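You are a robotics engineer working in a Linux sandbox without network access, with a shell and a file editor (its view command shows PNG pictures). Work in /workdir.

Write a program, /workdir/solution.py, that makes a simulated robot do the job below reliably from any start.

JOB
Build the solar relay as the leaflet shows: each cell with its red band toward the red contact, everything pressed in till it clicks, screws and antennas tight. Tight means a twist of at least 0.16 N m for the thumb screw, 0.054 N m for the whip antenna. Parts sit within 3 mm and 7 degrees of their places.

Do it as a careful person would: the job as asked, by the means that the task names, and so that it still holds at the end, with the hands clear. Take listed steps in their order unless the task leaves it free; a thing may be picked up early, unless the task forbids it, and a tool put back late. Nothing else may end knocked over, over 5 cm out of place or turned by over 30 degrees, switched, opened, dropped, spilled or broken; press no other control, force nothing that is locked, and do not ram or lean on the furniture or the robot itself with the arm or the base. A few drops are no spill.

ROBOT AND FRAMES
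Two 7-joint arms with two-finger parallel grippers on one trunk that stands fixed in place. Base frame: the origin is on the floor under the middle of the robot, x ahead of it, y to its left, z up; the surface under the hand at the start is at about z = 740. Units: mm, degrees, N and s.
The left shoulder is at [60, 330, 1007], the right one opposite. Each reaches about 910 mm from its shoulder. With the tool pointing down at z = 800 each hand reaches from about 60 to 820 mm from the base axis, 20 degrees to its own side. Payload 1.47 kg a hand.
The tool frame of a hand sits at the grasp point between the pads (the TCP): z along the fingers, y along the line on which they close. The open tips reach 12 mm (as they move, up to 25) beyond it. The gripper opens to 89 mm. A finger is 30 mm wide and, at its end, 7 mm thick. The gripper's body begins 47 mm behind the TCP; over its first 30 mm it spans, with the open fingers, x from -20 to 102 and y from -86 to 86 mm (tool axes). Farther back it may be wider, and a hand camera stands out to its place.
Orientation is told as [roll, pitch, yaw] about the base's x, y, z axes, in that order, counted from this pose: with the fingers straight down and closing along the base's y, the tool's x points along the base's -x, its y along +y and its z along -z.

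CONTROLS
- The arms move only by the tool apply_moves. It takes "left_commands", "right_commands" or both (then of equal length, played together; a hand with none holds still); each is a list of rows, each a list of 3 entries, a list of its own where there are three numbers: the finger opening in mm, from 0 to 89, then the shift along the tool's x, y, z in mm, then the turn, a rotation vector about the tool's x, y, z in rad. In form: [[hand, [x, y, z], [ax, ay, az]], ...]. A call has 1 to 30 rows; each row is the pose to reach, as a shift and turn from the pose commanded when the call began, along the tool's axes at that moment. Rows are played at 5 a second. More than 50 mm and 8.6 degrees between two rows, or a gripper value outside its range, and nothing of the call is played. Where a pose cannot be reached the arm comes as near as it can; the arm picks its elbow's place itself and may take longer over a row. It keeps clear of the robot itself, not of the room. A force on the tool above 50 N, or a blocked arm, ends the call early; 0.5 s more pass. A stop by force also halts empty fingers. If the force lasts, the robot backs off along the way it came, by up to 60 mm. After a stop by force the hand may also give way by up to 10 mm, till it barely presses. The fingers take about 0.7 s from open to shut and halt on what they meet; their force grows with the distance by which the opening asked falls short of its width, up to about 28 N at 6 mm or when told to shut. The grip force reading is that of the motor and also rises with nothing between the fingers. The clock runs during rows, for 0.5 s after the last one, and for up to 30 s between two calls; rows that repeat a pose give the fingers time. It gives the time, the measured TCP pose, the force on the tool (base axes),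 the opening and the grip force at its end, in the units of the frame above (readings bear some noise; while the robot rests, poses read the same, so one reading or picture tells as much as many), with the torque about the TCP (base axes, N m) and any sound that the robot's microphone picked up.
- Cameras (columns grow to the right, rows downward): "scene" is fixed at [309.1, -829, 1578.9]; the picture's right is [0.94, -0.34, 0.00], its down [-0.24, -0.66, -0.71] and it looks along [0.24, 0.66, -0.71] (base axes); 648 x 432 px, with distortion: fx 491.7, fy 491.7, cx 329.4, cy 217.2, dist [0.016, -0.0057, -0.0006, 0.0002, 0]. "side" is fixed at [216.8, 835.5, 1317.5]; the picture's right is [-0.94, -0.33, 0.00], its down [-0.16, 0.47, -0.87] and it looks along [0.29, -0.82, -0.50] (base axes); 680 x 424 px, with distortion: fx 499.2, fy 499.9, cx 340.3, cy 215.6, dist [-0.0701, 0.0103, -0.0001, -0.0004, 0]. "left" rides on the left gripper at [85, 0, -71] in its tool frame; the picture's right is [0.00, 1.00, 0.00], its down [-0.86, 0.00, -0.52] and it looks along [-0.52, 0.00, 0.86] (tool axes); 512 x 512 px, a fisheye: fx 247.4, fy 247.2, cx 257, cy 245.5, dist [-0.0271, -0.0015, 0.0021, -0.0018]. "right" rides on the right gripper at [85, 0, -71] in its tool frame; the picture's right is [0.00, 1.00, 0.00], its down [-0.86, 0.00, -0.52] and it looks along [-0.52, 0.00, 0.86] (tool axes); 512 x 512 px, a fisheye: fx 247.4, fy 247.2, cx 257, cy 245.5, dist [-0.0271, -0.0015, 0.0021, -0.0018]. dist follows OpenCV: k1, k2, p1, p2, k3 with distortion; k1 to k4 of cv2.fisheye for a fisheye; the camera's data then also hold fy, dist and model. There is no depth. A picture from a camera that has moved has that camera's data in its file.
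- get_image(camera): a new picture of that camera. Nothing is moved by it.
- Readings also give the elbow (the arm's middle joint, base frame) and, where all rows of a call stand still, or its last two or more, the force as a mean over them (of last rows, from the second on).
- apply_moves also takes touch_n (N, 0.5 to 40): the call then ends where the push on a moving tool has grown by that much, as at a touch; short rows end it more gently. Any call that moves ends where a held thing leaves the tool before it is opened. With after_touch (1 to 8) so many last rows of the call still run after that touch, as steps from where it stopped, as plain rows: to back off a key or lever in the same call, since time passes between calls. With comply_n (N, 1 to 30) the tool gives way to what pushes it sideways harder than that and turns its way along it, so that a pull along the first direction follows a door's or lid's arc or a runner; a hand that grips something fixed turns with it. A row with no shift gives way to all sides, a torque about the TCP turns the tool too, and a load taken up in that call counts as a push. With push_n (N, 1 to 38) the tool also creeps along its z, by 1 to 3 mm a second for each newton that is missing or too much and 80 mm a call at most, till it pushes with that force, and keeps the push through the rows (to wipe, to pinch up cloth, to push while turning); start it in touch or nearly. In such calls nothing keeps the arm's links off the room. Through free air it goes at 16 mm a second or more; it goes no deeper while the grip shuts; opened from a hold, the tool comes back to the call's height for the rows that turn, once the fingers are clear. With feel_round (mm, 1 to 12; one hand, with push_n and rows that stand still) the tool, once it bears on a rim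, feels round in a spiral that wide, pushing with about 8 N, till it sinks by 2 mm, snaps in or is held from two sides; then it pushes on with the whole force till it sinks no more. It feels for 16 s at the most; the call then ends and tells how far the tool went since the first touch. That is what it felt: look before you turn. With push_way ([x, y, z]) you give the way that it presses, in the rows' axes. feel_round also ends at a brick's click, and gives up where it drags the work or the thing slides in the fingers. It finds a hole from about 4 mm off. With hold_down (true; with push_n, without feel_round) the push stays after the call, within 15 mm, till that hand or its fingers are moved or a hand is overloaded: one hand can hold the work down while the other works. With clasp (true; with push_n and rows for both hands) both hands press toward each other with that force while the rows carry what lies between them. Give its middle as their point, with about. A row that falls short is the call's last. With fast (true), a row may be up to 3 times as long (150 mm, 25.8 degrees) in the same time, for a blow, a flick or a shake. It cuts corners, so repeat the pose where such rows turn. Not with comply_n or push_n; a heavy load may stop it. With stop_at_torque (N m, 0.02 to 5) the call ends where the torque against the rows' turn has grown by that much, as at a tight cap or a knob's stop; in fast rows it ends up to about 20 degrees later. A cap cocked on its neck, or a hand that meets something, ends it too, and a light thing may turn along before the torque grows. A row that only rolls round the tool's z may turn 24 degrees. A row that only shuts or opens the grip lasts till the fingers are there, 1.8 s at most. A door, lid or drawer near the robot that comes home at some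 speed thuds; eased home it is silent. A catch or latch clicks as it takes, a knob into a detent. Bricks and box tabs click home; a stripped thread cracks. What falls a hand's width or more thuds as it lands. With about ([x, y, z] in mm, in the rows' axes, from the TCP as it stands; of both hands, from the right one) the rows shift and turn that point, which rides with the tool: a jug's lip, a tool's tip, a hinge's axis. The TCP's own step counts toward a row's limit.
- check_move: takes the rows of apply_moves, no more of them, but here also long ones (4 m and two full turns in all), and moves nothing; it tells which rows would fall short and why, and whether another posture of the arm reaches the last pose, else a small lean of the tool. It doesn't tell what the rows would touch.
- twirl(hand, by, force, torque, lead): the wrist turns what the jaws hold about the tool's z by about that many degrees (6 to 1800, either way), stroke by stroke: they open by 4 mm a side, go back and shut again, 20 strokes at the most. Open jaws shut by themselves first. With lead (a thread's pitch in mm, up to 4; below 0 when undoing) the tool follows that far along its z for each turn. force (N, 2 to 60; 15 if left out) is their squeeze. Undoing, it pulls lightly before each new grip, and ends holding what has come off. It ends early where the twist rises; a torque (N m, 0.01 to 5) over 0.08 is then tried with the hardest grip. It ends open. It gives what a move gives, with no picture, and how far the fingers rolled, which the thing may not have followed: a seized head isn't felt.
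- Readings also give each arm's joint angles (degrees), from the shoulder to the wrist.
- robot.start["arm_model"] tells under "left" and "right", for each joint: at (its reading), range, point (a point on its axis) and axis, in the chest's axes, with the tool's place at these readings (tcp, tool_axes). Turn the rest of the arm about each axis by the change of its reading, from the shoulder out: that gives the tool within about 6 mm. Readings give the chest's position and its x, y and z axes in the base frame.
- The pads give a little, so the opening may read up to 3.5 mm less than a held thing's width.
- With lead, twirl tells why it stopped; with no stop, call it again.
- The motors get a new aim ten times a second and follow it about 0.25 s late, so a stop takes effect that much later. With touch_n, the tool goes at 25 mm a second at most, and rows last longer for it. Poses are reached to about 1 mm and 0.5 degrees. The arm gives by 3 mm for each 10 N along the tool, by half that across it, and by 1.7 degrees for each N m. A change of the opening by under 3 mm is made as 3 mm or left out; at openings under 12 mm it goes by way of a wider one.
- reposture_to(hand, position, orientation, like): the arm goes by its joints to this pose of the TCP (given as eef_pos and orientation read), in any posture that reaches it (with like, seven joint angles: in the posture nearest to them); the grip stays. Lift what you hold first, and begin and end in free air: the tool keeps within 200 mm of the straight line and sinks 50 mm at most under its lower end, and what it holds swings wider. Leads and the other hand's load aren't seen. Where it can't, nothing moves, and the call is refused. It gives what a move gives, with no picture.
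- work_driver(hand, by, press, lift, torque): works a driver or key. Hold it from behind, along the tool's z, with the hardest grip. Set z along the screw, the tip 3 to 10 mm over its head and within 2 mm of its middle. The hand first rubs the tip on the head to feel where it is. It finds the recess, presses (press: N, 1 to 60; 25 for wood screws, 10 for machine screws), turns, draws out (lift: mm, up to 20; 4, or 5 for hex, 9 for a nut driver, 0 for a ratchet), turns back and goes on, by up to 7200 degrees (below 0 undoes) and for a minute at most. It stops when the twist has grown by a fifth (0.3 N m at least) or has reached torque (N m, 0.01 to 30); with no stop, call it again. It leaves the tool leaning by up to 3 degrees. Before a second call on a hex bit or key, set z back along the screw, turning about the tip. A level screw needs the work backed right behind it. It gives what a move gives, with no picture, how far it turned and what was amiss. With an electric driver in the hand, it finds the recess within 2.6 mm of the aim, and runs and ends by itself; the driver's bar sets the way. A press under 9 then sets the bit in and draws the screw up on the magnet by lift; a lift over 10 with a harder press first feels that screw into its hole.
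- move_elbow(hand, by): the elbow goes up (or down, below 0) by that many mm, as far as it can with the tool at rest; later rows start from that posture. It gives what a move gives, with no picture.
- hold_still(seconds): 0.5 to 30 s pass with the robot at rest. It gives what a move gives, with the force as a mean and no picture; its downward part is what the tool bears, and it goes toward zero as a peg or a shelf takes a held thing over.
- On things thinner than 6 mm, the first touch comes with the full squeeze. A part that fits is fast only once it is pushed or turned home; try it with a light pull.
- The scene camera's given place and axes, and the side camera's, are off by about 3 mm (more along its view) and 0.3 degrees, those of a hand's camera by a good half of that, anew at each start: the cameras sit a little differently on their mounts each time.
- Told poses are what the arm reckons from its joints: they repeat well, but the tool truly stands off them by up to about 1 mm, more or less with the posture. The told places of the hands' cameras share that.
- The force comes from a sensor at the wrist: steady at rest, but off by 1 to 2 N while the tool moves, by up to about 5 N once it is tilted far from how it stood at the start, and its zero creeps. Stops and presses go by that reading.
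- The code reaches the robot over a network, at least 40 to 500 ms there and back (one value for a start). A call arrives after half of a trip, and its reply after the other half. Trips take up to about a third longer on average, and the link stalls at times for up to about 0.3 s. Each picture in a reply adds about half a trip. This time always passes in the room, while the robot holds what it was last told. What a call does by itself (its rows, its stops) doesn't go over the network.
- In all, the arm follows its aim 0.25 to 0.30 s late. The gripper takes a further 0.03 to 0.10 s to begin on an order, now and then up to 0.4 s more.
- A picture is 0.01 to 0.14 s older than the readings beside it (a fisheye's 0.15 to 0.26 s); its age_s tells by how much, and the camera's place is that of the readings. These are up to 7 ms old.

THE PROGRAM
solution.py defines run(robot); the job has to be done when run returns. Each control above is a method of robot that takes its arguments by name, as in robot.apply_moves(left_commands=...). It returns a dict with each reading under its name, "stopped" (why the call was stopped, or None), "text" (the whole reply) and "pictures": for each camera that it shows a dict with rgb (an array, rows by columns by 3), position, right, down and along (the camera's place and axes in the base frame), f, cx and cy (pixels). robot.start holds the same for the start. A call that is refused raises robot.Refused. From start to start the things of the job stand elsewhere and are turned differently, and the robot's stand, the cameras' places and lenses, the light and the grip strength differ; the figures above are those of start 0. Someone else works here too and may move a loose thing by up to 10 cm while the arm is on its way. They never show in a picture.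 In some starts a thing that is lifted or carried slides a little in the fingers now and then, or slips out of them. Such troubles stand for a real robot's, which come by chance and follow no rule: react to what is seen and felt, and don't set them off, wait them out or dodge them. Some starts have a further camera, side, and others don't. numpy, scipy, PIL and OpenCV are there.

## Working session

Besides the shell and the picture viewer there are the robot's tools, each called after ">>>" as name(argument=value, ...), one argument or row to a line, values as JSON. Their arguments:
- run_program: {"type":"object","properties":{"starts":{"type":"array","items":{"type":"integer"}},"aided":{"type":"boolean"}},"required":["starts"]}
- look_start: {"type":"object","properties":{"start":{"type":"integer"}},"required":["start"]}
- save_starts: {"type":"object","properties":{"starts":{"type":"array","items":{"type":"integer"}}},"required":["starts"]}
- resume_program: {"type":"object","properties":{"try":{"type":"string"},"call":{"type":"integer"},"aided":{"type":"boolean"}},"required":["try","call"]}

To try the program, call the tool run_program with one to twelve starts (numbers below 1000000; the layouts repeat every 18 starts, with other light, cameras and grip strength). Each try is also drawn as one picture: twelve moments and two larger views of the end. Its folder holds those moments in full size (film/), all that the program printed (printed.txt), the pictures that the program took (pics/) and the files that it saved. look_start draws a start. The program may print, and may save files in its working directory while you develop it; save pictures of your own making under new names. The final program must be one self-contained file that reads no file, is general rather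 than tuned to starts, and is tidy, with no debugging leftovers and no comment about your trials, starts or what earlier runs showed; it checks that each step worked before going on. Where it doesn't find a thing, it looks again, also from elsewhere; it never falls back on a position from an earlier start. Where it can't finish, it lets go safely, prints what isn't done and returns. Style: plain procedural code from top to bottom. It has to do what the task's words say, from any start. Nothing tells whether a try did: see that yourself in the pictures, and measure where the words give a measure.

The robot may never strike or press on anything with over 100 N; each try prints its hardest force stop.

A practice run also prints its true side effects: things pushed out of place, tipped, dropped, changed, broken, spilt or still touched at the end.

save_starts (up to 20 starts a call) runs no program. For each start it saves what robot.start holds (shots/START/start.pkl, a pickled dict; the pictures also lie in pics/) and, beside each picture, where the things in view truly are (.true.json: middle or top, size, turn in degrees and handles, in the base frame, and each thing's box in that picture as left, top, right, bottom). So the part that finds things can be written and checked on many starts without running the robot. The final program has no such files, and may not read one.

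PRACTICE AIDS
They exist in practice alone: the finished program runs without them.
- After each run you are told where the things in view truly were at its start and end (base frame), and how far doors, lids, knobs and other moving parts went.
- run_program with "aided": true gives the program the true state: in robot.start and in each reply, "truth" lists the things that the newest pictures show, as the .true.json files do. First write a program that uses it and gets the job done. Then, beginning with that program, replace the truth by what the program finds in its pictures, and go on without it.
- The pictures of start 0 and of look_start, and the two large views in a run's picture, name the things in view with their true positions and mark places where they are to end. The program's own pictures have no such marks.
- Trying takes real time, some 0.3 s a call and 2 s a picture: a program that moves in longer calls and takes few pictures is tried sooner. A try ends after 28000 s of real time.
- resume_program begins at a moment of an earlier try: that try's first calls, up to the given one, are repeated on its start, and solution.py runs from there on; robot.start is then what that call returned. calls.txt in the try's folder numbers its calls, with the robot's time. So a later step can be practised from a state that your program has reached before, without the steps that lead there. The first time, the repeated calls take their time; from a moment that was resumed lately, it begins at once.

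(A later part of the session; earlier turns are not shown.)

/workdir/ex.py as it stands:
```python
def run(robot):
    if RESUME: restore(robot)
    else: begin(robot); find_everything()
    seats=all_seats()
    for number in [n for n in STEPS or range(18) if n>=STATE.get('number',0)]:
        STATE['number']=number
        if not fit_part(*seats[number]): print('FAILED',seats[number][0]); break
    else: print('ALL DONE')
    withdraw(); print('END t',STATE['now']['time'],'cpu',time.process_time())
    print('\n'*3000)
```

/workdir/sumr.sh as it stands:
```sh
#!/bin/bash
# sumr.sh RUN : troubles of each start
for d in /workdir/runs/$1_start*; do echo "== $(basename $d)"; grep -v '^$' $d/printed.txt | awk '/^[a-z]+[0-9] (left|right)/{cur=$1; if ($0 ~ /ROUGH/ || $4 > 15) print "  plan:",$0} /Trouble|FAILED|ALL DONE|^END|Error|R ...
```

>>> run_program(
  starts=[17,18,21,22,27,34,19,20],
  aided=true,
)

```text
start 17: the program ran to its end; ended at 1930 s after 704 calls; force stops 1, the hardest at 50 N; side effects: none; picture: runs/029_start17/film.png
truly, at the start (base frame, mm): relay case middle [625.0, -308.0, 758.0], turned 175.0 degrees; drying capsule middle [463.0, -342.0, 755.0], turned 3.0 degrees; drying capsule middle [327.0, -120.0, 755.0], turned 66.0 degrees; relay lid middle [516.0, -549.0, 765.0], turned -8.0 degrees; radio module middle [516.0, -187.0, 749.0], turned -167.0 degrees; position module middle [494.0, 114.0, 749.0], turned -109.0 degrees; charger module middle [752.0, -198.0, 750.0], turned -39.0 degrees; sensor module middle [391.0, -266.0, 750.0], turned 84.0 degrees; lithium cell middle [613.0, 56.0, 753.0], turned 39.0 degrees; lithium cell middle [693.0, 116.0, 749.0], turned -84.0 degrees; fuse middle [421.0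, -39.0, 743.0], turned 135.0 degrees; cell keeper middle [407.0, 50.0, 746.0], turned -118.0 degrees; cell keeper middle [662.0, 188.0, 746.0], turned 159.0 degrees; thumb screw middle [746.0, -443.0, 751.0], turned -26.0 degrees; thumb screw middle [565.0, -769.0, 751.0], turned 58.0 degrees; vent cap middle [575.0, -407.0, 749.0], turned -22.0 degrees
truly, at the end (base frame, mm): relay case middle [616.0, -303.0, 758.0], turned 175.0 degrees; drying capsule middle [623.0, -348.0, 759.0], turned -28.0 degrees; drying capsule middle [630.0, -260.0, 759.0], turned 101.0 degrees; relay lid middle [616.0, -302.0, 785.0], turned 175.0 degrees; radio module middle [592.0, -327.0, 758.0], turned 175.0 degrees; position module middle [548.0, -323.0, 758.0], turned 175.0 degrees; charger module middle [596.0, -275.0, 758.0], turned 175.0 degrees; sensor module middle [552.0, -271.0, 758.0], turned 175.0 degrees; lithium cell middle [646.0, -305.0, 757.0], turned 175.0 degrees; lithium cell middle [683.0, -308.0, 757.0], turned 176.0 degrees; fuse middle [668.0, -259.0, 762.0], turned 175.0 degrees; cell keeper middle [666.0, -285.0, 773.0], turned 175.0 degrees; cell keeper middle [663.0, -329.0, 773.0], turned 175.0 degrees; thumb screw middle [515.0, -274.0, 779.0], turned -53.0 degrees; thumb screw middle [720.0, -291.0, 779.0], turned -80.0 degrees; vent cap middle [612.0, -347.0, 800.0], turned 180.0 degrees

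start 18: the program ran to its end; ended at 415 s after 199 calls; force stops 0; side effects: none; picture: runs/029_start18/film.png
truly, at the start (base frame, mm): relay case middle [579.0, -105.0, 758.0], turned -91.0 degrees; drying capsule middle [726.0, -4.0, 755.0], turned -20.0 degrees; drying capsule middle [370.0, 59.0, 755.0], turned 119.0 degrees; relay lid middle [442.0, -395.0, 765.0], turned -138.0 degrees; radio module middle [448.0, -226.0, 749.0], turned 101.0 degrees; position module middle [466.0, -105.0, 749.0], turned 38.0 degrees; charger module middle [771.0, 250.0, 750.0], turned -180.0 degrees; sensor module middle [556.0, 55.0, 756.0], turned 149.0 degrees; lithium cell middle [568.0, 369.0, 749.0], turned -163.0 degrees; lithium cell middle [341.0, 111.0, 749.0], turned 117.0 degrees; fuse middle [686.0, -97.0, 743.0], turned -105.0 degrees; cell keeper middle [352.0, 258.0, 746.0], turned 80.0 degrees; cell keeper middle [690.0, 188.0, 746.0], turned -140.0 degrees; thumb screw middle [765.0, -518.0, 751.0], turned -166.0 degrees; thumb screw middle [699.0, -191.0, 751.0], turned -37.0 degrees; vent cap middle [758.0, -137.0, 749.0], turned -108.0 degrees
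truly, at the end (base frame, mm): relay case middle [578.0, -105.0, 758.0], turned -91.0 degrees; drying capsule middle [726.0, -4.0, 755.0], turned -20.0 degrees; drying capsule middle [370.0, 59.0, 755.0], turned 119.0 degrees; relay lid middle [442.0, -395.0, 765.0], turned -138.0 degrees; radio module middle [604.0, -127.0, 758.0], turned -91.0 degrees; position module middle [603.0, -171.0, 758.0], turned -91.0 degrees; charger module middle [552.0, -126.0, 758.0], turned -91.0 degrees; sensor module middle [551.0, -170.0, 759.0], turned -91.0 degrees; lithium cell middle [568.0, 369.0, 749.0], turned -163.0 degrees; lithium cell middle [341.0, 111.0, 749.0], turned 117.0 degrees; fuse middle [544.0, -55.0, 758.0], turned -119.0 degrees; cell keeper middle [352.0, 258.0, 746.0], turned 80.0 degrees; cell keeper middle [690.0, 188.0, 746.0], turned -140.0 degrees; thumb screw middle [765.0, -518.0, 751.0], turned -166.0 degrees; thumb screw middle [699.0, -191.0, 751.0], turned -37.0 degrees; vent cap middle [758.0, -137.0, 749.0], turned -108.0 degrees

start 21: the program ran to its end; ended at 1502 s after 735 calls; force stops 3, the hardest at 62 N; side effects: none; picture: runs/029_start21/film.png
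truly, at the start (base frame, mm): relay case middle [448.0, -171.0, 758.0], turned 84.0 degrees; drying capsule middle [653.0, -59.0, 755.0], turned -178.0 degrees; drying capsule middle [436.0, 120.0, 755.0], turned 21.0 degrees; relay lid middle [546.0, -462.0, 765.0], turned -101.0 degrees; radio module middle [704.0, -25.0, 749.0], turned 41.0 degrees; position module middle [371.0, 57.0, 749.0], turned 86.0 degrees; charger module middle [667.0, -134.0, 750.0], turned 59.0 degrees; sensor module middle [862.0, 117.0, 750.0], turned -52.0 degrees; lithium cell middle [599.0, 261.0, 749.0], turned -98.0 degrees; lithium cell middle [683.0, 330.0, 749.0], turned -114.0 degrees; fuse middle [434.0, -10.0, 743.0], turned -180.0 degrees; cell keeper middle [720.0, 210.0, 746.0], turned 129.0 degrees; cell keeper middle [730.0, 24.0, 746.0], turned 4.0 degrees; thumb screw middle [609.0, -112.0, 751.0], turned -111.0 degrees; thumb screw middle [572.0, -179.0, 751.0], turned -20.0 degrees; vent cap middle [728.0, -529.0, 749.0], turned 51.0 degrees
truly, at the end (base frame, mm): relay case middle [439.0, -176.0, 758.0], turned 82.0 degrees; drying capsule middle [394.0, -180.0, 759.0], turned -79.0 degrees; drying capsule middle [482.0, -192.0, 759.0], turned -117.0 degrees; relay lid middle [422.0, -27.0, 780.0], turned 83.0 degrees; radio module middle [416.0, -150.0, 758.0], turned 82.0 degrees; position module middle [422.0, -107.0, 758.0], turned 82.0 degrees; charger module middle [468.0, -157.0, 758.0], turned 82.0 degrees; sensor module middle [474.0, -114.0, 758.0], turned 82.0 degrees; lithium cell middle [435.0, -205.0, 757.0], turned -98.0 degrees; lithium cell middle [430.0, -243.0, 757.0], turned 82.0 degrees; fuse middle [480.0, -231.0, 762.0], turned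 82.0 degrees; cell keeper middle [454.0, -227.0, 773.0], turned -98.0 degrees; cell keeper middle [411.0, -221.0, 773.0], turned 82.0 degrees; thumb screw middle [609.0, -112.0, 751.0], turned -111.0 degrees; thumb screw middle [526.0, -295.0, 766.0], turned 133.0 degrees; vent cap middle [728.0, -529.0, 749.0], turned 51.0 degrees

start 22: the program ran to its end; ended at 858 s after 420 calls; force stops 0; side effects: none; picture: runs/029_start22/film.png
truly, at the start (base frame, mm): relay case middle [479.0, -176.0, 758.0], turned -42.0 degrees; drying capsule middle [767.0, 258.0, 755.0], turned 39.0 degrees; drying capsule middle [404.0, -24.0, 755.0], turned 135.0 degrees; relay lid middle [582.0, -427.0, 765.0], turned -90.0 degrees; radio module middle [577.0, 8.0, 755.0], turned -9.0 degrees; position module middle [782.0, 136.0, 749.0], turned 147.0 degrees; charger module middle [692.0, 211.0, 750.0], turned -56.0 degrees; sensor module middle [477.0, 331.0, 750.0], turned -38.0 degrees; lithium cell middle [713.0, -159.0, 749.0], turned 161.0 degrees; lithium cell middle [700.0, 124.0, 749.0], turned -35.0 degrees; fuse middle [639.0, 251.0, 743.0], turned -13.0 degrees; cell keeper middle [600.0, 222.0, 746.0], turned -84.0 degrees; cell keeper middle [391.0, 150.0, 746.0], turned -81.0 degrees; thumb screw middle [712.0, -321.0, 751.0], turned 12.0 degrees; thumb screw middle [459.0, -350.0, 751.0], turned 22.0 degrees; vent cap middle [889.0, -557.0, 749.0], turned 109.0 degrees
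truly, at the end (base frame, mm): relay case middle [478.0, -177.0, 758.0], turned -42.0 degrees; drying capsule middle [499.0, -137.0, 759.0], turned 71.0 degrees; drying capsule middle [404.0, -24.0, 755.0], turned 135.0 degrees; relay lid middle [582.0, -427.0, 765.0], turned -90.0 degrees; radio module middle [511.0, -172.0, 758.0], turned -42.0 degrees; position module middle [544.0, -202.0, 759.0], turned -42.0 degrees; charger module middle [477.0, -211.0, 758.0], turned -42.0 degrees; sensor module middle [509.0, -240.0, 759.0], turned -42.0 degrees; lithium cell middle [427.0, -131.0, 757.0], turned -42.0 degrees; lithium cell middle [455.0, -156.0, 758.0], turned -42.0 degrees; fuse middle [409.0, -180.0, 762.0], turned 138.0 degrees; cell keeper middle [600.0, 222.0, 746.0], turned -84.0 degrees; cell keeper middle [391.0, 150.0, 746.0], turned -81.0 degrees; thumb screw middle [712.0, -321.0, 751.0], turned 12.0 degrees; thumb screw middle [459.0, -350.0, 751.0], turned 22.0 degrees; vent cap middle [889.0, -557.0, 749.0], turned 109.0 degrees

start 27: the program ran to its end; ended at 1598 s after 601 calls; force stops 0; side effects: none; picture: runs/029_start27/film.png
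truly, at the start (base frame, mm): relay case middle [504.0, -182.0, 758.0], turned 179.0 degrees; drying capsule middle [650.0, -61.0, 755.0], turned 59.0 degrees; drying capsule middle [706.0, -199.0, 755.0], turned 18.0 degrees; relay lid middle [408.0, -407.0, 765.0], turned -74.0 degrees; radio module middle [689.0, 184.0, 749.0], turned 56.0 degrees; position module middle [780.0, 151.0, 749.0], turned 106.0 degrees; charger module middle [756.0, 86.0, 750.0], turned 26.0 degrees; sensor module middle [605.0, 290.0, 750.0], turned -95.0 degrees; lithium cell middle [703.0, -40.0, 749.0], turned -150.0 degrees; lithium cell middle [575.0, 219.0, 753.0], turned -169.0 degrees; fuse middle [436.0, -79.0, 743.0], turned -81.0 degrees; cell keeper middle [545.0, -51.0, 746.0], turned -174.0 degrees; cell keeper middle [446.0, 263.0, 746.0], turned 62.0 degrees; thumb screw middle [730.0, -272.0, 751.0], turned 20.0 degrees; thumb screw middle [724.0, -577.0, 751.0], turned -103.0 degrees; vent cap middle [643.0, -284.0, 749.0], turned 86.0 degrees
truly, at the end (base frame, mm): relay case middle [487.0, -182.0, 758.0], turned 179.0 degrees; drying capsule middle [497.0, -227.0, 759.0], turned -164.0 degrees; drying capsule middle [499.0, -138.0, 759.0], turned -165.0 degrees; relay lid middle [486.0, -182.0, 785.0], turned 179.0 degrees; radio module middle [464.0, -208.0, 758.0], turned 179.0 degrees; position module middle [420.0, -207.0, 758.0], turned 179.0 degrees; charger module middle [465.0, -156.0, 758.0], turned 179.0 degrees; sensor module middle [421.0, -155.0, 758.0], turned 179.0 degrees; lithium cell middle [516.0, -183.0, 757.0], turned 179.0 degrees; lithium cell middle [554.0, -183.0, 757.0], turned 179.0 degrees; fuse middle [536.0, -135.0, 762.0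], turned 179.0 degrees; cell keeper middle [535.0, -205.0, 773.0], turned 179.0 degrees; cell keeper middle [536.0, -161.0, 773.0], turned 179.0 degrees; thumb screw middle [590.0, -164.0, 779.0], turned 147.0 degrees; thumb screw middle [384.0, -161.0, 779.0], turned 40.0 degrees; vent cap middle [486.0, -227.0, 800.0], turned -59.0 degrees

start 34: the program ran to its end; ended at 1447 s after 579 calls; force stops 0; side effects: none; picture: runs/029_start34/film.png
truly, at the start (base frame, mm): relay case middle [458.0, -69.0, 758.0], turned 168.0 degrees; drying capsule middle [480.0, 145.0, 748.0], turned -90.0 degrees; drying capsule middle [457.0, 46.0, 755.0], turned 175.0 degrees; relay lid middle [588.0, -378.0, 765.0], turned -78.0 degrees; radio module middle [686.0, -164.0, 749.0], turned 39.0 degrees; position module middle [702.0, -105.0, 749.0], turned 60.0 degrees; charger module middle [382.0, 55.0, 750.0], turned -105.0 degrees; sensor module middle [414.0, 124.0, 750.0], turned -161.0 degrees; lithium cell middle [409.0, 187.0, 749.0], turned -61.0 degrees; lithium cell middle [775.0, 329.0, 749.0], turned -4.0 degrees; fuse middle [691.0, -217.0, 743.0], turned -31.0 degrees; cell keeper middle [515.0, 275.0, 746.0], turned -107.0 degrees; cell keeper middle [793.0, 174.0, 746.0], turned 98.0 degrees; thumb screw middle [557.0, -203.0, 751.0], turned -1.0 degrees; thumb screw middle [390.0, -219.0, 751.0], turned 153.0 degrees; vent cap middle [740.0, -257.0, 749.0], turned 17.0 degrees
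truly, at the end (base frame, mm): relay case middle [451.0, -66.0, 758.0], turned 170.0 degrees; drying capsule middle [455.0, -111.0, 759.0], turned -146.0 degrees; drying capsule middle [469.0, -24.0, 759.0], turned 165.0 degrees; relay lid middle [451.0, -66.0, 785.0], turned 170.0 degrees; radio module middle [425.0, -87.0, 758.0], turned 170.0 degrees; position module middle [382.0, -80.0, 758.0], turned 170.0 degrees; charger module middle [434.0, -36.0, 758.0], turned 170.0 degrees; sensor module middle [390.0, -29.0, 758.0], turned 170.0 degrees; lithium cell middle [518.0, -77.0, 757.0], turned 170.0 degrees; lithium cell middle [481.0, -71.0, 757.0], turned 170.0 degrees; fuse middle [508.0, -27.0, 762.0], turned 170.0 degrees; cell keeper middle [496.0, -96.0, 773.0], turned 170.0 degrees; cell keeper middle [503.0, -52.0, 773.0], turned -10.0 degrees; thumb screw middle [556.0, -64.0, 779.0], turned -132.0 degrees; thumb screw middle [353.0, -28.0, 779.0], turned 54.0 degrees; vent cap middle [443.0, -110.0, 800.0], turned -144.0 degrees

start 19: the program ran to its end; ended at 1388 s after 571 calls; force stops 0; side effects: none; picture: runs/029_start19/film.png
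truly, at the start (base frame, mm): relay case middle [429.0, -157.0, 758.0], turned 22.0 degrees; drying capsule middle [668.0, -179.0, 755.0], turned -58.0 degrees; drying capsule middle [680.0, -50.0, 755.0], turned -109.0 degrees; relay lid middle [542.0, -390.0, 765.0], turned 85.0 degrees; radio module middle [427.0, 123.0, 749.0], turned -127.0 degrees; position module middle [365.0, 22.0, 749.0], turned -108.0 degrees; charger module middle [557.0, 254.0, 750.0], turned -91.0 degrees; sensor module middle [509.0, 232.0, 750.0], turned 172.0 degrees; lithium cell middle [742.0, 230.0, 749.0], turned -176.0 degrees; lithium cell middle [722.0, 7.0, 749.0], turned -84.0 degrees; fuse middle [589.0, -245.0, 743.0], turned 134.0 degrees; cell keeper middle [428.0, -13.0, 746.0], turned 111.0 degrees; cell keeper middle [631.0, -89.0, 746.0], turned 91.0 degrees; thumb screw middle [617.0, -625.0, 751.0], turned -98.0 degrees; thumb screw middle [697.0, -119.0, 751.0], turned 63.0 degrees; vent cap middle [654.0, -570.0, 749.0], turned 159.0 degrees
truly, at the end (base frame, mm): relay case middle [426.0, -156.0, 758.0], turned 22.0 degrees; drying capsule middle [398.0, -119.0, 759.0], turned 84.0 degrees; drying capsule middle [432.0, -200.0, 759.0], turned -27.0 degrees; relay lid middle [426.0, -155.0, 785.0], turned 22.0 degrees; radio module middle [436.0, -123.0, 758.0], turned 22.0 degrees; position module middle [477.0, -107.0, 758.0], turned 22.0 degrees; charger module middle [456.0, -172.0, 758.0], turned 22.0 degrees; sensor module middle [497.0, -155.0, 758.0], turned 22.0 degrees; lithium cell middle [363.0, -181.0, 757.0], turned 22.0 degrees; lithium cell middle [398.0, -167.0, 757.0], turned 22.0 degrees; fuse middle [398.0, -219.0, 762.0], turned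 23.0 degrees; cell keeper middle [389.0, -194.0, 773.0], turned 22.0 degrees; cell keeper middle [372.0, -154.0, 773.0], turned -158.0 degrees; thumb screw middle [529.0, -136.0, 779.0], turned -80.0 degrees; thumb screw middle [338.0, -213.0, 779.0], turned -88.0 degrees; vent cap middle [409.0, -114.0, 800.0], turned 56.0 degrees

start 20: the program ran to its end; ended at 1625 s after 648 calls; force stops 0; side effects: none; picture: runs/029_start20/film.png
truly, at the start (base frame, mm): relay case middle [627.0, -243.0, 758.0], turned 89.0 degrees; drying capsule middle [753.0, -187.0, 755.0], turned -87.0 degrees; drying capsule middle [537.0, -305.0, 755.0], turned -24.0 degrees; relay lid middle [378.0, -448.0, 765.0], turned 78.0 degrees; radio module middle [613.0, 161.0, 749.0], turned -124.0 degrees; position module middle [502.0, -403.0, 749.0], turned -154.0 degrees; charger module middle [754.0, 82.0, 750.0], turned -174.0 degrees; sensor module middle [489.0, -175.0, 750.0], turned 68.0 degrees; lithium cell middle [626.0, 106.0, 749.0], turned 108.0 degrees; lithium cell middle [463.0, 127.0, 749.0], turned -39.0 degrees; fuse middle [544.0, -44.0, 749.0], turned 16.0 degrees; cell keeper middle [402.0, 32.0, 746.0], turned -149.0 degrees; cell keeper middle [386.0, 124.0, 746.0], turned 155.0 degrees; thumb screw middle [867.0, -601.0, 751.0], turned 44.0 degrees; thumb screw middle [747.0, -499.0, 751.0], turned -62.0 degrees; vent cap middle [548.0, -550.0, 749.0], turned 12.0 degrees
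truly, at the end (base frame, mm): relay case middle [625.0, -242.0, 758.0], turned 89.0 degrees; drying capsule middle [669.0, -253.0, 759.0], turned 34.0 degrees; drying capsule middle [581.0, -252.0, 759.0], turned -81.0 degrees; relay lid middle [626.0, -241.0, 785.0], turned 89.0 degrees; radio module middle [600.0, -219.0, 758.0], turned 89.0 degrees; position module middle [600.0, -175.0, 758.0], turned 89.0 degrees; charger module middle [652.0, -220.0, 758.0], turned 90.0 degrees; sensor module middle [652.0, -176.0, 758.0], turned 89.0 degrees; lithium cell middle [625.0, -310.0, 757.0], turned 89.0 degrees; lithium cell middle [625.0, -272.0, 757.0], turned -91.0 degrees; fuse middle [673.0, -291.0, 762.0], turned 89.0 degrees; cell keeper middle [603.0, -290.0, 773.0], turned 89.0 degrees; cell keeper middle [647.0, -291.0, 773.0], turned 89.0 degrees; thumb screw middle [644.0, -345.0, 779.0], turned -54.0 degrees; thumb screw middle [647.0, -139.0, 779.0], turned 50.0 degrees; vent cap middle [581.0, -241.0, 800.0], turned 95.0 degrees
```

```bash
cd /workdir; sed -i 's/if ($0 ~ \/STOP|ROUGH\/)/if ($0 ~ \/ROUGH\/ || $4 > 15)/' sumr.sh; ./sumr.sh 029 | grep -v -e REFUSED -e 'END t'
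```

```text
== 029_start17
  [radio0]      >> apply_moves heard: snap stopped in row 6 (right hand): the force on the tool passed its limit at 50 N 
  [antenna0] Trouble: the antenna0 does not get tight
  plan: antenna0 right cost 19.3 lean 28 w 13.0 at [773.6 -370.4 746.3] STOP t 1617.1 call 616 cpu 226
  [antenna1] ALL DONE
  rolled  1080.0 1080.0 7.0 1060.0 1080.0 27.0 0.0 1019.0 1074.0
== 029_start18
  [fuse0] Trouble: the fuse0 does not go home
      9   [fuse0] Trouble: no hand can get at the fuse0
  [fuse0] FAILED fuse
  rolled 
== 029_start19
  [capsule0] Trouble: the fingers missed the capsule
  [antenna1] ALL DONE
  rolled  1080.0 1080.0 35.0 1080.0 1080.0 17.0 1064.0 1039.0
== 029_start20
  plan: fuse0 right cost 1.3 lean 0 w 28 at [543.2 -43.2 749] ROUGH t 299.0 call 146 cpu 111
  [fuse0] Trouble: the fuse0 is not where it was
  plan: screw0 right cost 15.9 lean 41 w 5 at [868.1 -601.7 751.4] STOP t 736.3 call 382 cpu 194
  [screw1] Trouble: the fingers missed the screw
  [screw1] Trouble: the screw1 is not where it was
  [antenna1] ALL DONE
  rolled  1090.0 1029.0 1070.0 1080.0 1.0 1060.0 2.0 1053.0
== 029_start21
  plan: sensor0 left cost 3.2 lean 49 w 30 at [861.1 118.2 749.8] ROUGH t 225.0 call 104 cpu 98
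  [fuse0] Trouble: the fuse0 slipped out of the fingers
  plan: fuse0 right cost -0.5 lean 24 w 28 at [485 -184.4 769] ROUGH t 391.8 call 185 cpu 123
  plan: fuse0 right cost -0.1 lean 0 w 14 at [490.6 -187.8 768.2] ROUGH t 411.1 call 190 cpu 127
  plan: fuse0 right cost 58.1 lean 7 w 6 at [488.7 -187.7 765.1]  t 426.4 call 196 cpu 130
  plan: fuse0 right cost -0.2 lean 0 w 8 at [492.1 -186.7 764.5] ROUGH t 436.4 call 201 cpu 135
  plan: fuse0 right cost 58.7 lean 9 w 6 at [490.4 -187.8 764.9]  t 449.9 call 206 cpu 137
  plan: fuse0 left cost 0.1 lean 8 w 10 at [490.9 -187 768.3] ROUGH t 459.5 call 211 cpu 142
  plan: fuse0 right cost -0.1 lean 0 w 28 at [489.2 -187.4 768.9] ROUGH t 476.9 call 218 cpu 147
  plan: fuse0 right cost 32.7 lean 32 w 6 at [489.9 -187.7 765.8]  t 496.1 call 225 cpu 149
  [fuse0] Trouble: the fuse does not come to lie well
  plan: fuse0 right cost 0.3 lean 24 w 26 at [491.9 -184.4 766.4] ROUGH t 510.4 call 231 cpu 154
  plan: fuse0 left cost -0.3 lean 16 w 10 at [489.1 -188.6 769.1] ROUGH t 522.7 call 236 cpu 159
  plan: keeper0 left cost 57.8 lean 10 w 12 at [729.1 24.2 746.5] STOP t 845.8 call 398 cpu 209
  [keeper1] Trouble: the keeper1 slipped out of the fingers
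  [keeper1] Trouble: the keeper1 is not where it was
  [screw0] Trouble: the screw0 does not find its seat
  [screw0] Trouble: the case0 is not where it was
  [screw0]      >> apply_moves stopped in row 1 (right hand): the force on the tool passed its limit at 62 N 
  [screw0] Trouble: a move was stopped: stopped in row 1 (right hand): the force on the tool passed its limit at 62 N (the readings are from after the
  [screw0] Trouble: the fingers met something on their way to the screw
      2   [screw0] Trouble: the arm falls short of its goal
  [screw0]      >> apply_moves stopped in row 1 (left hand): the force on the tool passed its limit at 55 N 
  [screw0] Trouble: a move was stopped: stopped in row 1 (left hand): the force on the tool passed its limit at 55 N (the readings are from after the 
  [screw0] Trouble: the screw does not come to lie well
  [screw0]      >> apply_moves stopped in row 2 (left hand): the force on the tool passed its limit at 50 N 
  [screw0] Trouble: a move was stopped: stopped in row 2 (left hand): the force on the tool passed its limit at 50 N (the readings are from after the 
  [screw0] Trouble: the screw0 is not where it was
  [screw0] FAILED screw
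  rolled 
== 029_start22
  [capsule1] Trouble: the capsule1 is not where it was
      9   [capsule1] Trouble: the fingers missed the capsule
  [capsule1] FAILED capsule
  rolled 
== 029_start27
  [position0] Trouble: the position0 does not find its seat
  [screw1] Trouble: there is no clear way
  [antenna1] ALL DONE
  rolled  1090.0 1080.0 11.0 1080.0 1080.0 35.0 1050.0 22.0 1057.0
== 029_start34
  plan: keeper1 left cost 60.2 lean 10 w 62 at [794.5 173.5 746.5] STOP t 557.9 call 309 cpu 168
  [antenna1] ALL DONE
  rolled  1070.0 1080.0 10.0 1060.0 1080.0 10.0 1020.0 41.0 1083.0
```

```bash
cd /workdir && ls && wc -l src/*.py && cat build.sh rb.sh sumr.sh && ls runs | tail -20
```

```text
__pycache__
ba.py
ba2.py
base.py
build.sh
cam.py
cols.pkl
dev.py
ed.py
ends.py
ex.py
ex2.py
ex3.py
ex4.py
ex_mech.py
ex_survey.py
last.sh
meas.py
mem.log
mont.py
o0.txt
o1.txt
off.py
pics
rb.sh
runs
shots
six0r.npy
solution.py
src
src_bak1
start0
sumr.sh
t.py
t10.py
t11.py
t12.py
t2.py
t3.py
t4.py
t5.py
t6.py
t7.py
t8.py
t9.py
up.py
v
x.png
    94 src/10_core.py
    82 src/20_arm.py
   167 src/30_shapes.py
   196 src/35_things.py
   161 src/40_vision.py
    89 src/50_room.py
   164 src/55_motion.py
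    70 src/57_look.py
   252 src/58_search.py
   171 src/59_find.py
   312 src/60_plan.py
   195 src/70_steps.py
   208 src/80_job.py
  2161 total
#!/bin/bash
# ./build.sh            final program;   [R=runs/X/check_N.pkl] ./build.sh ex.py   with dev helpers and an experiment
cd /workdir
if [ -z "$1" ]; then cat src/*.py > solution.py; else cat src/*.py dev.py "$@" > solution.py; fi
if [ -n "$R" ]; then python -c "import base64,zlib;print('RESUME='+repr(base64.b64encode(zlib.compress(open('$R','rb').read()))))" >> solution.py; fi
python -m py_compile solution.py && wc -l solution.py
#!/bin/bash
# rb.sh "runs/X/check.pkl or empty" STEPS [ex file]
cd /workdir; R=$1 ./build.sh ${3:-ex.py}; echo "STEPS=$2" >> solution.py
#!/bin/bash
# sumr.sh RUN : troubles of each start
for d in /workdir/runs/$1_start*; do echo "== $(basename $d)"; grep -v '^$' $d/printed.txt | awk '/^[a-z]+[0-9] (left|right)/{cur=$1; if ($0 ~ /ROUGH/ || $4 > 15) print "  plan:",$0} /Trouble|FAILED|ALL DONE|^END|Error|REFUSED|passed its limit|Not done|is built/{print "  [" cur "]",$0} /fingers rolled/{r=r " " $5} END{print "  rolled",r}' | cut -c1-${2:-150} | uniq -c | sed 's/^ *1 //' ; done
026_start6
026_start7
026_start8
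027_start3
028_start10
028_start11
028_start13
028_start14
028_start15
028_start5
028_start7
028_start8
029_start17
029_start18
029_start19
029_start20
029_start21
029_start22
029_start27
029_start34
```

```bash
cd /workdir && cat src/10_core.py src/20_arm.py src/35_things.py
```

```text
"""Builds the solar relay of the leaflet. Lengths are in mm, angles in degrees, poses are 4x4 matrices."""
import functools
import itertools
import math
import time

import cv2
import numpy as np
from scipy import ndimage
from scipy.spatial.transform import Rotation

HANDS = ("right", "left")
TABLE = 740.0
UP = np.array([0.0, 0.0, 1.0])
STATE = {}


def in_batches(function, rows, size):
    """The function's results for many rows, worked out a few at a time to spare memory."""
    return np.concatenate([function(rows[k:k + size]) for k in range(0, max(len(rows), 1), size)])


# ---------------------------------------------------------------- poses

def shift(x=0.0, y=0.0, z=0.0):
    pose = np.eye(4)
    pose[:3, 3] = x, y, z
    return pose


def turn(axis, degrees):
    """A turn about "x", "y", "z" or a unit vector."""
    vector = np.eye(3)["xyz".index(axis)] if isinstance(axis, str) else np.asarray(axis)
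    return twist(np.r_[0, 0, 0, vector * math.radians(degrees)])


def twist(six):
    """The pose given by a shift and a rotation vector (rad)."""
    pose = shift(*six[:3])
    pose[:3, :3] = cv2.Rodrigues(np.array(six[3:], float))[0]
    return pose


def untwist(pose):
    return np.r_[pose[:3, 3], Rotation.from_matrix(pose[:3, :3]).as_rotvec()]


def inverse(pose):
    back = np.eye(4)
    back[:3, :3] = pose[:3, :3].T
    back[:3, 3] = -pose[:3, :3].T @ pose[:3, 3]
    return back


def carry(pose, points):
    """Points carried by one pose, or one point by each of many poses."""
    return np.asarray(points, float) @ np.swapaxes(pose[..., :3, :3], -1, -2) + pose[..., :3, 3]


def carried(poses, points):
    """A row of points carried by each of many poses."""
    return points @ np.swapaxes(poses[:, :3, :3], 1, 2) + poses[:, None, :3, 3]


def unit(vectors):
    return vectors / (np.linalg.norm(vectors, axis=-1, keepdims=True) + 1e-12)


def apart(one, other):
    """Distance and angle between two poses."""
    six = untwist(inverse(one) @ other)
    return np.linalg.norm(six[:3]), math.degrees(np.linalg.norm(six[3:]))


def heading(pose):
    return math.degrees(math.atan2(pose[1, 0], pose[0, 0]))


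def lifted(pose, height):
    return shift(z=height) @ pose


def between(start, end, count):
    """Evenly spaced poses along the straight way, the end included."""
    six = untwist(inverse(start) @ end)
    return np.array([start @ twist(six * (k + 1) / count) for k in range(count)])


def lean(poses):
    """How far tool poses lean from straight down."""
    return np.degrees(np.arccos(np.clip(-poses[..., 2, 2], -1, 1)))


DOWN = np.diag([-1.0, 1.0, -1.0, 1.0])


# ---------------------------------------------------------------- arm model

def chain(hand, joints):
    """Tool poses, joint places and joint axes for rows of joint angles."""
    arm = STATE["arms"][hand]
    angles = np.radians(joints - arm["at"])
    frames = np.broadcast_to(np.eye(3), (len(joints), 3, 3))
    origins = np.zeros((len(joints), 3))
    places, axes = [], []
    for axis, point, angle in zip(arm["axis"], arm["point"], angles.T):
        places.append(frames @ point + origins)
        axes.append(frames @ axis)
        cross = np.cross(np.eye(3), axis)
        frames = frames @ (np.eye(3) + np.sin(angle)[:, None, None] * cross
                           + (1 - np.cos(angle))[:, None, None] * (cross @ cross))
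        origins = places[-1] - frames @ point
    poses = np.tile(np.eye(4), (len(joints), 1, 1))
    poses[:, :3, :3] = frames @ arm["tool_axes"].T
    poses[:, :3, 3] = frames @ arm["tcp"] + origins
    return poses, np.stack(places, 1), np.stack(axes, 1)


def solve(hand, poses, swivel=0.0, seeds=None):
    """Elbow-up joint angles for tool poses, with the third joint at swivel; and whether each pose is met."""
    arm = STATE["arms"][hand]
    poses = np.asarray(poses)
    if seeds is None:
        wrists = poses[:, :3, 3] - 240 * poses[:, :3, 2] - arm["point"][0]
        joints = np.tile([0.0, 30, swivel, 100, 0, 70, 0], (len(poses), 1))
        joints[:, 0] = np.degrees(np.arctan2(wrists[:, 1], wrists[:, 0])) * arm["axis"][0, 2]
        between = np.swapaxes(chain(hand, joints)[0][:, :3, :3], 1, 2) @ poses[:, :3, :3]
        joints[:, 6] = arm["roll"] * np.degrees(np.arctan2(between[:, 1, 0] - between[:, 0, 1],
                                                           between[:, 0, 0] + between[:, 1, 1]))
    else:
        joints = np.array(seeds, float)
    free = [0, 1, 3, 4, 5, 6]
    for _ in range(22):
        now, places, axes = chain(hand, joints)
        off = poses[:, :3, 3] - now[:, :3, 3]
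        spin = Rotation.from_matrix(poses[:, :3, :3] @ np.swapaxes(now[:, :3, :3], 1, 2)).as_rotvec()
        miss = np.concatenate([off, 250 * spin], 1)
        if np.abs(miss).max() < 0.2:
            break
        slope = np.concatenate([np.cross(axes, now[:, None, :3, 3] - places), 250 * axes], 2)[:, free]
        step = np.linalg.solve(slope @ np.swapaxes(slope, 1, 2) + 100 * np.eye(6), slope @ miss[..., None])[..., 0]
        joints[:, free] += np.degrees(step) / np.maximum(1, np.abs(step).max(1, keepdims=True) / 0.5)
        joints[:, 3] = np.maximum(joints[:, 3], 22)
    if seeds is None:
        joints[:, 6] = (joints[:, 6] + 180) % 360 - 180
    inside = ((joints > arm["range"][:, 0] + 7) & (joints < arm["range"][:, 1] - 7)).all(1)
    return joints, inside & (np.linalg.norm(miss, axis=1) < 1.5) & (joints[:, 3] > 28) & (joints[:, 5] > -5)


def postures(hand, poses):
    """For each tool pose the joint angles, and how awkward they are; infinite where it is out of reach."""
    poses = np.asarray(poses)
    joints, costs = np.zeros((len(poses), 7)), np.full(len(poses), np.inf)
    wrists = poses[:, :3, 3] - 260 * poses[:, :3, 2] - STATE["arms"][hand]["point"][0]
    left = (np.linalg.norm(wrists, axis=1) < 745) & (np.linalg.norm(wrists[:, :2], axis=1) > 170)
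    for swivel in (0, 35, -35):
        if left.any():
            joints[left], met = solve(hand, poses[left], swivel)
            costs[left] = np.where(met, abs(swivel) / 35, np.inf)
            left &= np.isinf(costs) & (np.abs(joints[:, 6]) > 150)
    for spare in (joints[:, 3] - 28, 155 - joints[:, 3], joints[:, 5] + 5, 168 - np.abs(joints[:, 6]), 168 - np.abs(joints[:, 4])):
        costs += 2 * np.maximum(1 - spare / 22, 0) ** 2
    return joints, costs


def read_arms(start):
    chest = np.array(start["chest position"], float)
    axes = np.array(start["chest axes"], float)
    STATE["arms"] = {}
    for hand in HANDS:
        told = {key: np.array(value, float) for key, value in start["arm_model"][hand].items()}
        arm = dict(at=told["at"], range=told["range"], axis=unit(told["axis"] @ axes),
                   point=told["point"] @ axes + chest, tcp=told["tcp"] @ axes + chest,
                   tool_axes=told["tool_axes"] @ axes)
        arm["roll"] = np.sign(arm["axis"][6] @ arm["tool_axes"][2])
        STATE["arms"][hand] = arm


# ---------------------------------------------------------------- the things' measures

SOCKETS = dict(radio=(22, 26), position=(66, 26), charger=(22, -26), sensor=(66, -26))
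PLUGS = dict(radio=(21, 15, 9), position=(17, 11, 11), charger=(23, 16, 6), sensor=(15, 8, 8))
CANS = dict(radio=(16, 17, 18.6), position=(17, 17, 18.6), charger=(16, 16, 19.6), sensor=(14, 18, 19.6))
CELL_BAYS = (-68, -30)
KEEPER_POSTS = ((-49, 22), (-49, -22))
RINGS = ((-11, 44), (-11, -44))
FUSE_SLOT = (-49, -48)
EARS = ((-103, -20), (103, -20))
JACKS = ((-74, 40), (74, 40))
VENT = (0, 45)
RACK_PEGS = (-46, -88)
FIXED = ("case0", "tray0", "rack0")
FURNITURE = ("bench", "room", "bin", "leaflet")


def wedge(x, y, measures, margin, zs, colour, **more):
    """A module's keyed plug, or with a margin its socket."""
    wide, narrow, deep = (measure / 2 + margin for measure in measures)
    return prism([(x - narrow, y - deep), (x + narrow, y - deep), (x + wide, y + deep), (x - wide, y + deep)],
                 *zs, colour, **more)


def module(kind, colour, can_colour):
    length, width, top = CANS[kind]
    return [wedge(0, 0, PLUGS[kind], 0, (0, 8), "black"), block(0, 0, 28, 32, (8, 9.6), colour),
            block(0, 1.5, length, width, (9.6, top), can_colour)]


def case_solids():
    solids = [block(0, 0, 184, 114, (0, 4), "slate"), box((2, 86), (-48, 48), (6.5, 8.5), "board")]
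    for side in (-1, 1):
        solids += [block(0, side * 58.5, 190, 3, (0, 19.5), "slate"), block(side * 93.5, 0, 3, 114, (0, 19.5), "slate"),
                   label(0, side * 58.5, 190, 3, 19.5, "pink"), label(side * 93.5, 0, 3, 114, 19.5, "pink")]
        solids += [rod(end * 88.5, side * 53.5, 5.6, (4, 25), "slate") for end in (-1, 1)]
    for x, y in EARS:
        solids += [rod(x, y, 18, (0, 20), "grey"), hole(x, y, 5.3, 20)]
    for x, y in RINGS:
        solids += [rod(x, y, 22.3, (4, 15.6), "white"), hole(x, y, 16.7, 15.6, "slate")]
    for x in CELL_BAYS:
        solids += [label(x, 11, 14, 14, 4, "red"), label(x, -11, 14, 14, 4, "black"), label(x, -7.5, 10, 5, 4.1, "white"),
                   block(x, 36, 18, 6, (4, 26), "red"), block(x, -36, 18, 6, (4, 26), "black")]
        solids += [block(x, y, 24, 8, (4, 12), "black") for y in (-22, 22)]
    for x, y in KEEPER_POSTS:
        solids += [block(x, y, 10, 10, (4, 27), "black"), block(x, y, 5.2, 5.2, (27, 36), "black")]
    for name, (x, y) in SOCKETS.items():
        solids += [wedge(x, y, PLUGS[name], 2, (8.5, 15.7), "black")]
    return solids + [block(*FUSE_SLOT, 22.4, 9, (4, 18.3), "black")]


def lid_solids():
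    solids = [block(0, 0, 188.8, 118.8, (0, 30), "grey"), block(0, 0, 26, 20, (30, 49), "grey"),
              block(0, 0, 26, 20, (49, 50), "grey", taper=0.91),
              rod(*VENT, 16, (30, 36.5), "grey"), hole(*VENT, 10.5, 36.5, "grey")]
    for x, y in EARS:
        solids += [rod(x, y, 16.7, (0, 30), "grey"), hole(x, y, 6, 30)]
    for x, y in JACKS:
        solids += [rod(x, y, 10, (30, 32), "brass"), rod(x, y, 6, (32, 38), "brass")]
    return solids


def tray_solids():
    nests = [wedge(x, -45.5, PLUGS[kind], 2.5, (6, 13), "slate", place=turn("z", -90))
             for kind, x in zip(SOCKETS, (-69, -23, 23, 69))]
    for y in (20.5, 67):
        nests += [block(x, y, 9, 26, (6, 21), "slate") for x in (3.4, 45.6)]
        nests += [block(x, y, 3.5, 12, (6, 19), "slate") for x in (-9.7, 58.6)]
    nests += [rod(45, y, 21.5, (6, 14), "slate") for y in (-28, -71)] + [block(1.8, -49, 7.4, 20, (6, 13), "slate")]
    return [block(0, 0, 136, 185.5, (0, 6), "slate")] + nests


def leaflet_solids():
    return [box((0, 297), (-210, 210), (-3, 0), "paper", place=shift(z=4) @ turn("y", -61)),
            prism([(8, 0), (195, 0), (145, 245)], -207, 207, "grey", place=turn("x", 90))]


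def room_solids():
    """The wall behind the bench and the bin on the next bench, from the middle of the bench's top."""
    return [box((400, 440), (-800, 900), (0, 700), "grey"), box((240, 388), (625, 880), (0, 125), "yellow")]


def all_solids():
    return dict(
        case=case_solids(), lid=lid_solids(), tray=tray_solids(),
        radio=module("radio", "blue", "steel"), position=module("position", "purple", "steel"),
        charger=module("charger", "red", "black"), sensor=module("sensor", "yellow", "steel"),
        cell=[rod(0, 0, 18, (-32.5, -19.5), "teal"), rod(0, 0, 18, (-19.5, -12.5), "black"),
              rod(0, 0, 18, (-12.5, 12.5), "teal"), rod(0, 0, 18, (12.5, 19.5), "red"), rod(0, 0, 18, (19.5, 32.5), "teal"),
              hole(0, 0, 13, 32.5, "steel"), hole(0, 0, 13, -32.5, "steel")],
        fuse=[block(0, 0, 16, 3, (0, 7.5), "steel"), block(0, 0, 19, 6, (7.5, 20), "orange")],
        capsule=[rod(0, 0, 16, (0, 4.3), "cream"), rod(0, 0, 16, (4.3, 6.8), "slate"), rod(0, 0, 16, (6.8, 23.2), "cream"),
                 rod(0, 0, 16, (23.2, 25.7), "slate"), rod(0, 0, 16, (25.7, 30), "cream")],
        keeper=[block(0, 0, 62, 13, (0, 12), "white"), label(0, 0, 5.6, 5.6, 0, "grey")],
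        screw=[rod(0, 0, 5, (0, 36.3), "steel"), rod(0, 0, 12, (36.3, 40), "steel"), rod(0, 0, 22.6, (40, 52), "black")],
        vent=[rod(0, 0, 8.5, (0, 6), "green"), rod(0, 0, 18, (6, 16), "green"), rod(0, 0, 18, (16, 18), "green", taper=0.83)],
        panel=[block(0, 0, 30, 24, (0, 11), "black"), block(0, 0, 112, 56, (11, 17), "slate"),
               label(0, 0, 106, 50, 17, "navy")],
        leaflet=leaflet_solids(), bin=[block(0, 0, 148, 240, (0, 125), "green")], room=room_solids(),
        bench=[block(0, 0, 800, 1200, (-2, 0), "mat")],
        unseen=[box((270, 1100), (-1000, 700), (0, 125), "grey"), box((790, 1100), (-1000, 700), (0, 280), "grey")],
        antenna=[rod(0, 0, 14, (0, 7), "brass"), rod(0, 0, 13, (7, 30), "black"), rod(0, 0, 10.2, (30, 94), "black", taper=0.88)],
        rack=[block(0, 0, 50, 206, (0, 5.5), "slate"), rod(0, 88, 11.5, (5.5, 46), "slate"),
              rod(0, 40, 11.5, (5.5, 46), "slate"), rod(0, -4, 15, (5.5, 13), "slate")],
    )


def all_seats():
    """The leaflet's steps in their order: each part's kind and its pose in the case."""
    seats = [(kind, shift(x, y, 8.5)) for kind, (x, y) in SOCKETS.items()]
    seats += [("fuse", shift(*FUSE_SLOT, 12))] + [("cell", shift(x, 0, 17) @ turn("x", -90)) for x in CELL_BAYS]
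    seats += [("capsule", shift(x, y, 4)) for x, y in RINGS] + [("keeper", shift(x, y, 27)) for x, y in KEEPER_POSTS]
    seats += [("lid", shift(z=20))] + [("screw", shift(x, y, 14)) for x, y in EARS]
    seats += [("panel", shift(z=59)), ("vent", shift(*VENT, 50.5))]
    return seats + [("antenna", shift(x, y, 52)) for x, y in JACKS]


@functools.cache
def rests(kind):
    """The ways in which a thing can lie on a level top, with its middle over the origin."""
    tilts = dict(cell=[("x", 90)], fuse=[("x", 90)], screw=[("x", 90), ("x", 78), ("x", 180)], capsule=[("x", 0), ("x", 90)],
                 keeper=[("x", 0), ("x", 90), ("x", 180)], vent=[("x", 0), ("x", 90), ("x", 180)],
                 antenna=[("x", 0), ("x", 91)], panel=[("x", 0), ("x", 180)]).get(kind, [("x", 0)])
    if kind in SOCKETS:
        tilts += [("x", 35), ("x", -35), ("x", 180), ("x", 132), ("x", -124), ("y", 121), ("y", -121)]
    part, poses = STATE["models"][kind], []
    for tilt in tilts:
        pose = turn(*tilt) @ shift(*-part["middle"])
        poses.append(lifted(pose, -carry(pose, part["corners"])[:, 2].min()))
    return poses


def look_alikes(kind):
    """Turns about a thing's middle that change its looks only a little."""
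    count = 4 if kind in (*SOCKETS, "keeper") else 2 if kind in ("lid", "tray") else 1
    return [turn("x" if kind == "keeper" else "z", 360 * k / count) for k in range(count)]


def tips(opening):
    """How far the fingertips stand beyond the TCP."""
    return math.sqrt(55 ** 2 - (opening / 2 - 9) ** 2) - 30.3


def finger_solids(opening):
    """The ends of both fingers in the tool frame: pad, plate and rib."""
    end, inner = tips(opening), opening / 2 + 0.2
    bends = np.radians([0, 30, 60, 90])
    solids = []
    for side in (np.eye(4), turn("z", 180)):
        for radius, ys in ((3.1, (-inner - 1.9, -inner)), (4.5, (-inner - 6.6, -inner - 1.9))):
            corner = np.c_[11.5 + radius * np.cos(bends), end - 4.5 + radius * np.sin(bends)]
            half = np.r_[[(11.5 + radius, end - 34)], corner]
            solids.append(prism(np.r_[half, half[::-1] * [-1, 1]], *ys, "black", place=side @ turn("x", 90)))
        solids.append(box((-8, 8), (inner + 6.6, inner + 13.6), (end - 34, end - 12), "black", place=side))
    return solids


def hand_boxes(opening):
    """The gripper behind its fingers' ends, without the camera."""
    end, inner = tips(opening), opening / 2
    outer = 59 + 0.32 * opening
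    boxes = [((-27, 30), (-53, 53), (-80, -44)), ((-38, 38), (-54, 54), (-230, -80)), ((-59, -38), (-22, 22), (-120, -80))]
    for side in (-1, 1):
        boxes += [((-16, 16), sorted((side * inner, side * (inner + 21))), (end - 70, end - 32)),
                  ((-10, 10), sorted((side * (inner + 20), side * outer)), (end - 95, end - 45))]
    return boxes


def hand_shape(opening, fingers=True):
    return shape([box(*sides, "black") for sides in hand_boxes(opening)] + (finger_solids(opening) if fingers else []))


def box_points(sides, pitch):
    """A grid of points on the faces of a box."""
    lines = [np.linspace(low, high, math.ceil((high - low) / pitch) + 1) for low, high in sides]
    points = np.stack(np.meshgrid(*lines), -1).reshape(-1, 3)
    return points[(points[:, :, None] == np.array(sides)).any((1, 2))]


@functools.cache
def hand_points(opening):
    """Points on the fingers' ends, and on the rest of the hand with its camera."""
    end, inner = tips(opening), opening / 2
    finger = np.r_[box_points(((-15, 15), (inner + 0.5, inner + 7), (end - 7, end)), 3.8),
                   box_points(((-15, 15), (inner + 0.5, inner + 7), (end - 32, end - 12)), 7),
                   box_points(((-8, 8), (inner + 7, inner + 13.5), (end - 32, end - 12)), 7)]
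    camera = [((73, 112), (-16, 16), (-100, -62)), ((30, 95), (-12, 12), (-150, -100))]
    body = np.concatenate([box_points(sides, 15) for sides in hand_boxes(opening) + camera])
    return np.r_[finger, finger * [1, -1, 1]], body


def all_models():
    return {kind: model_of(solids, 10 if kind in ("bench", "room", "unseen", "leaflet") else 2.5)
            for kind, solids in all_solids().items()}
```

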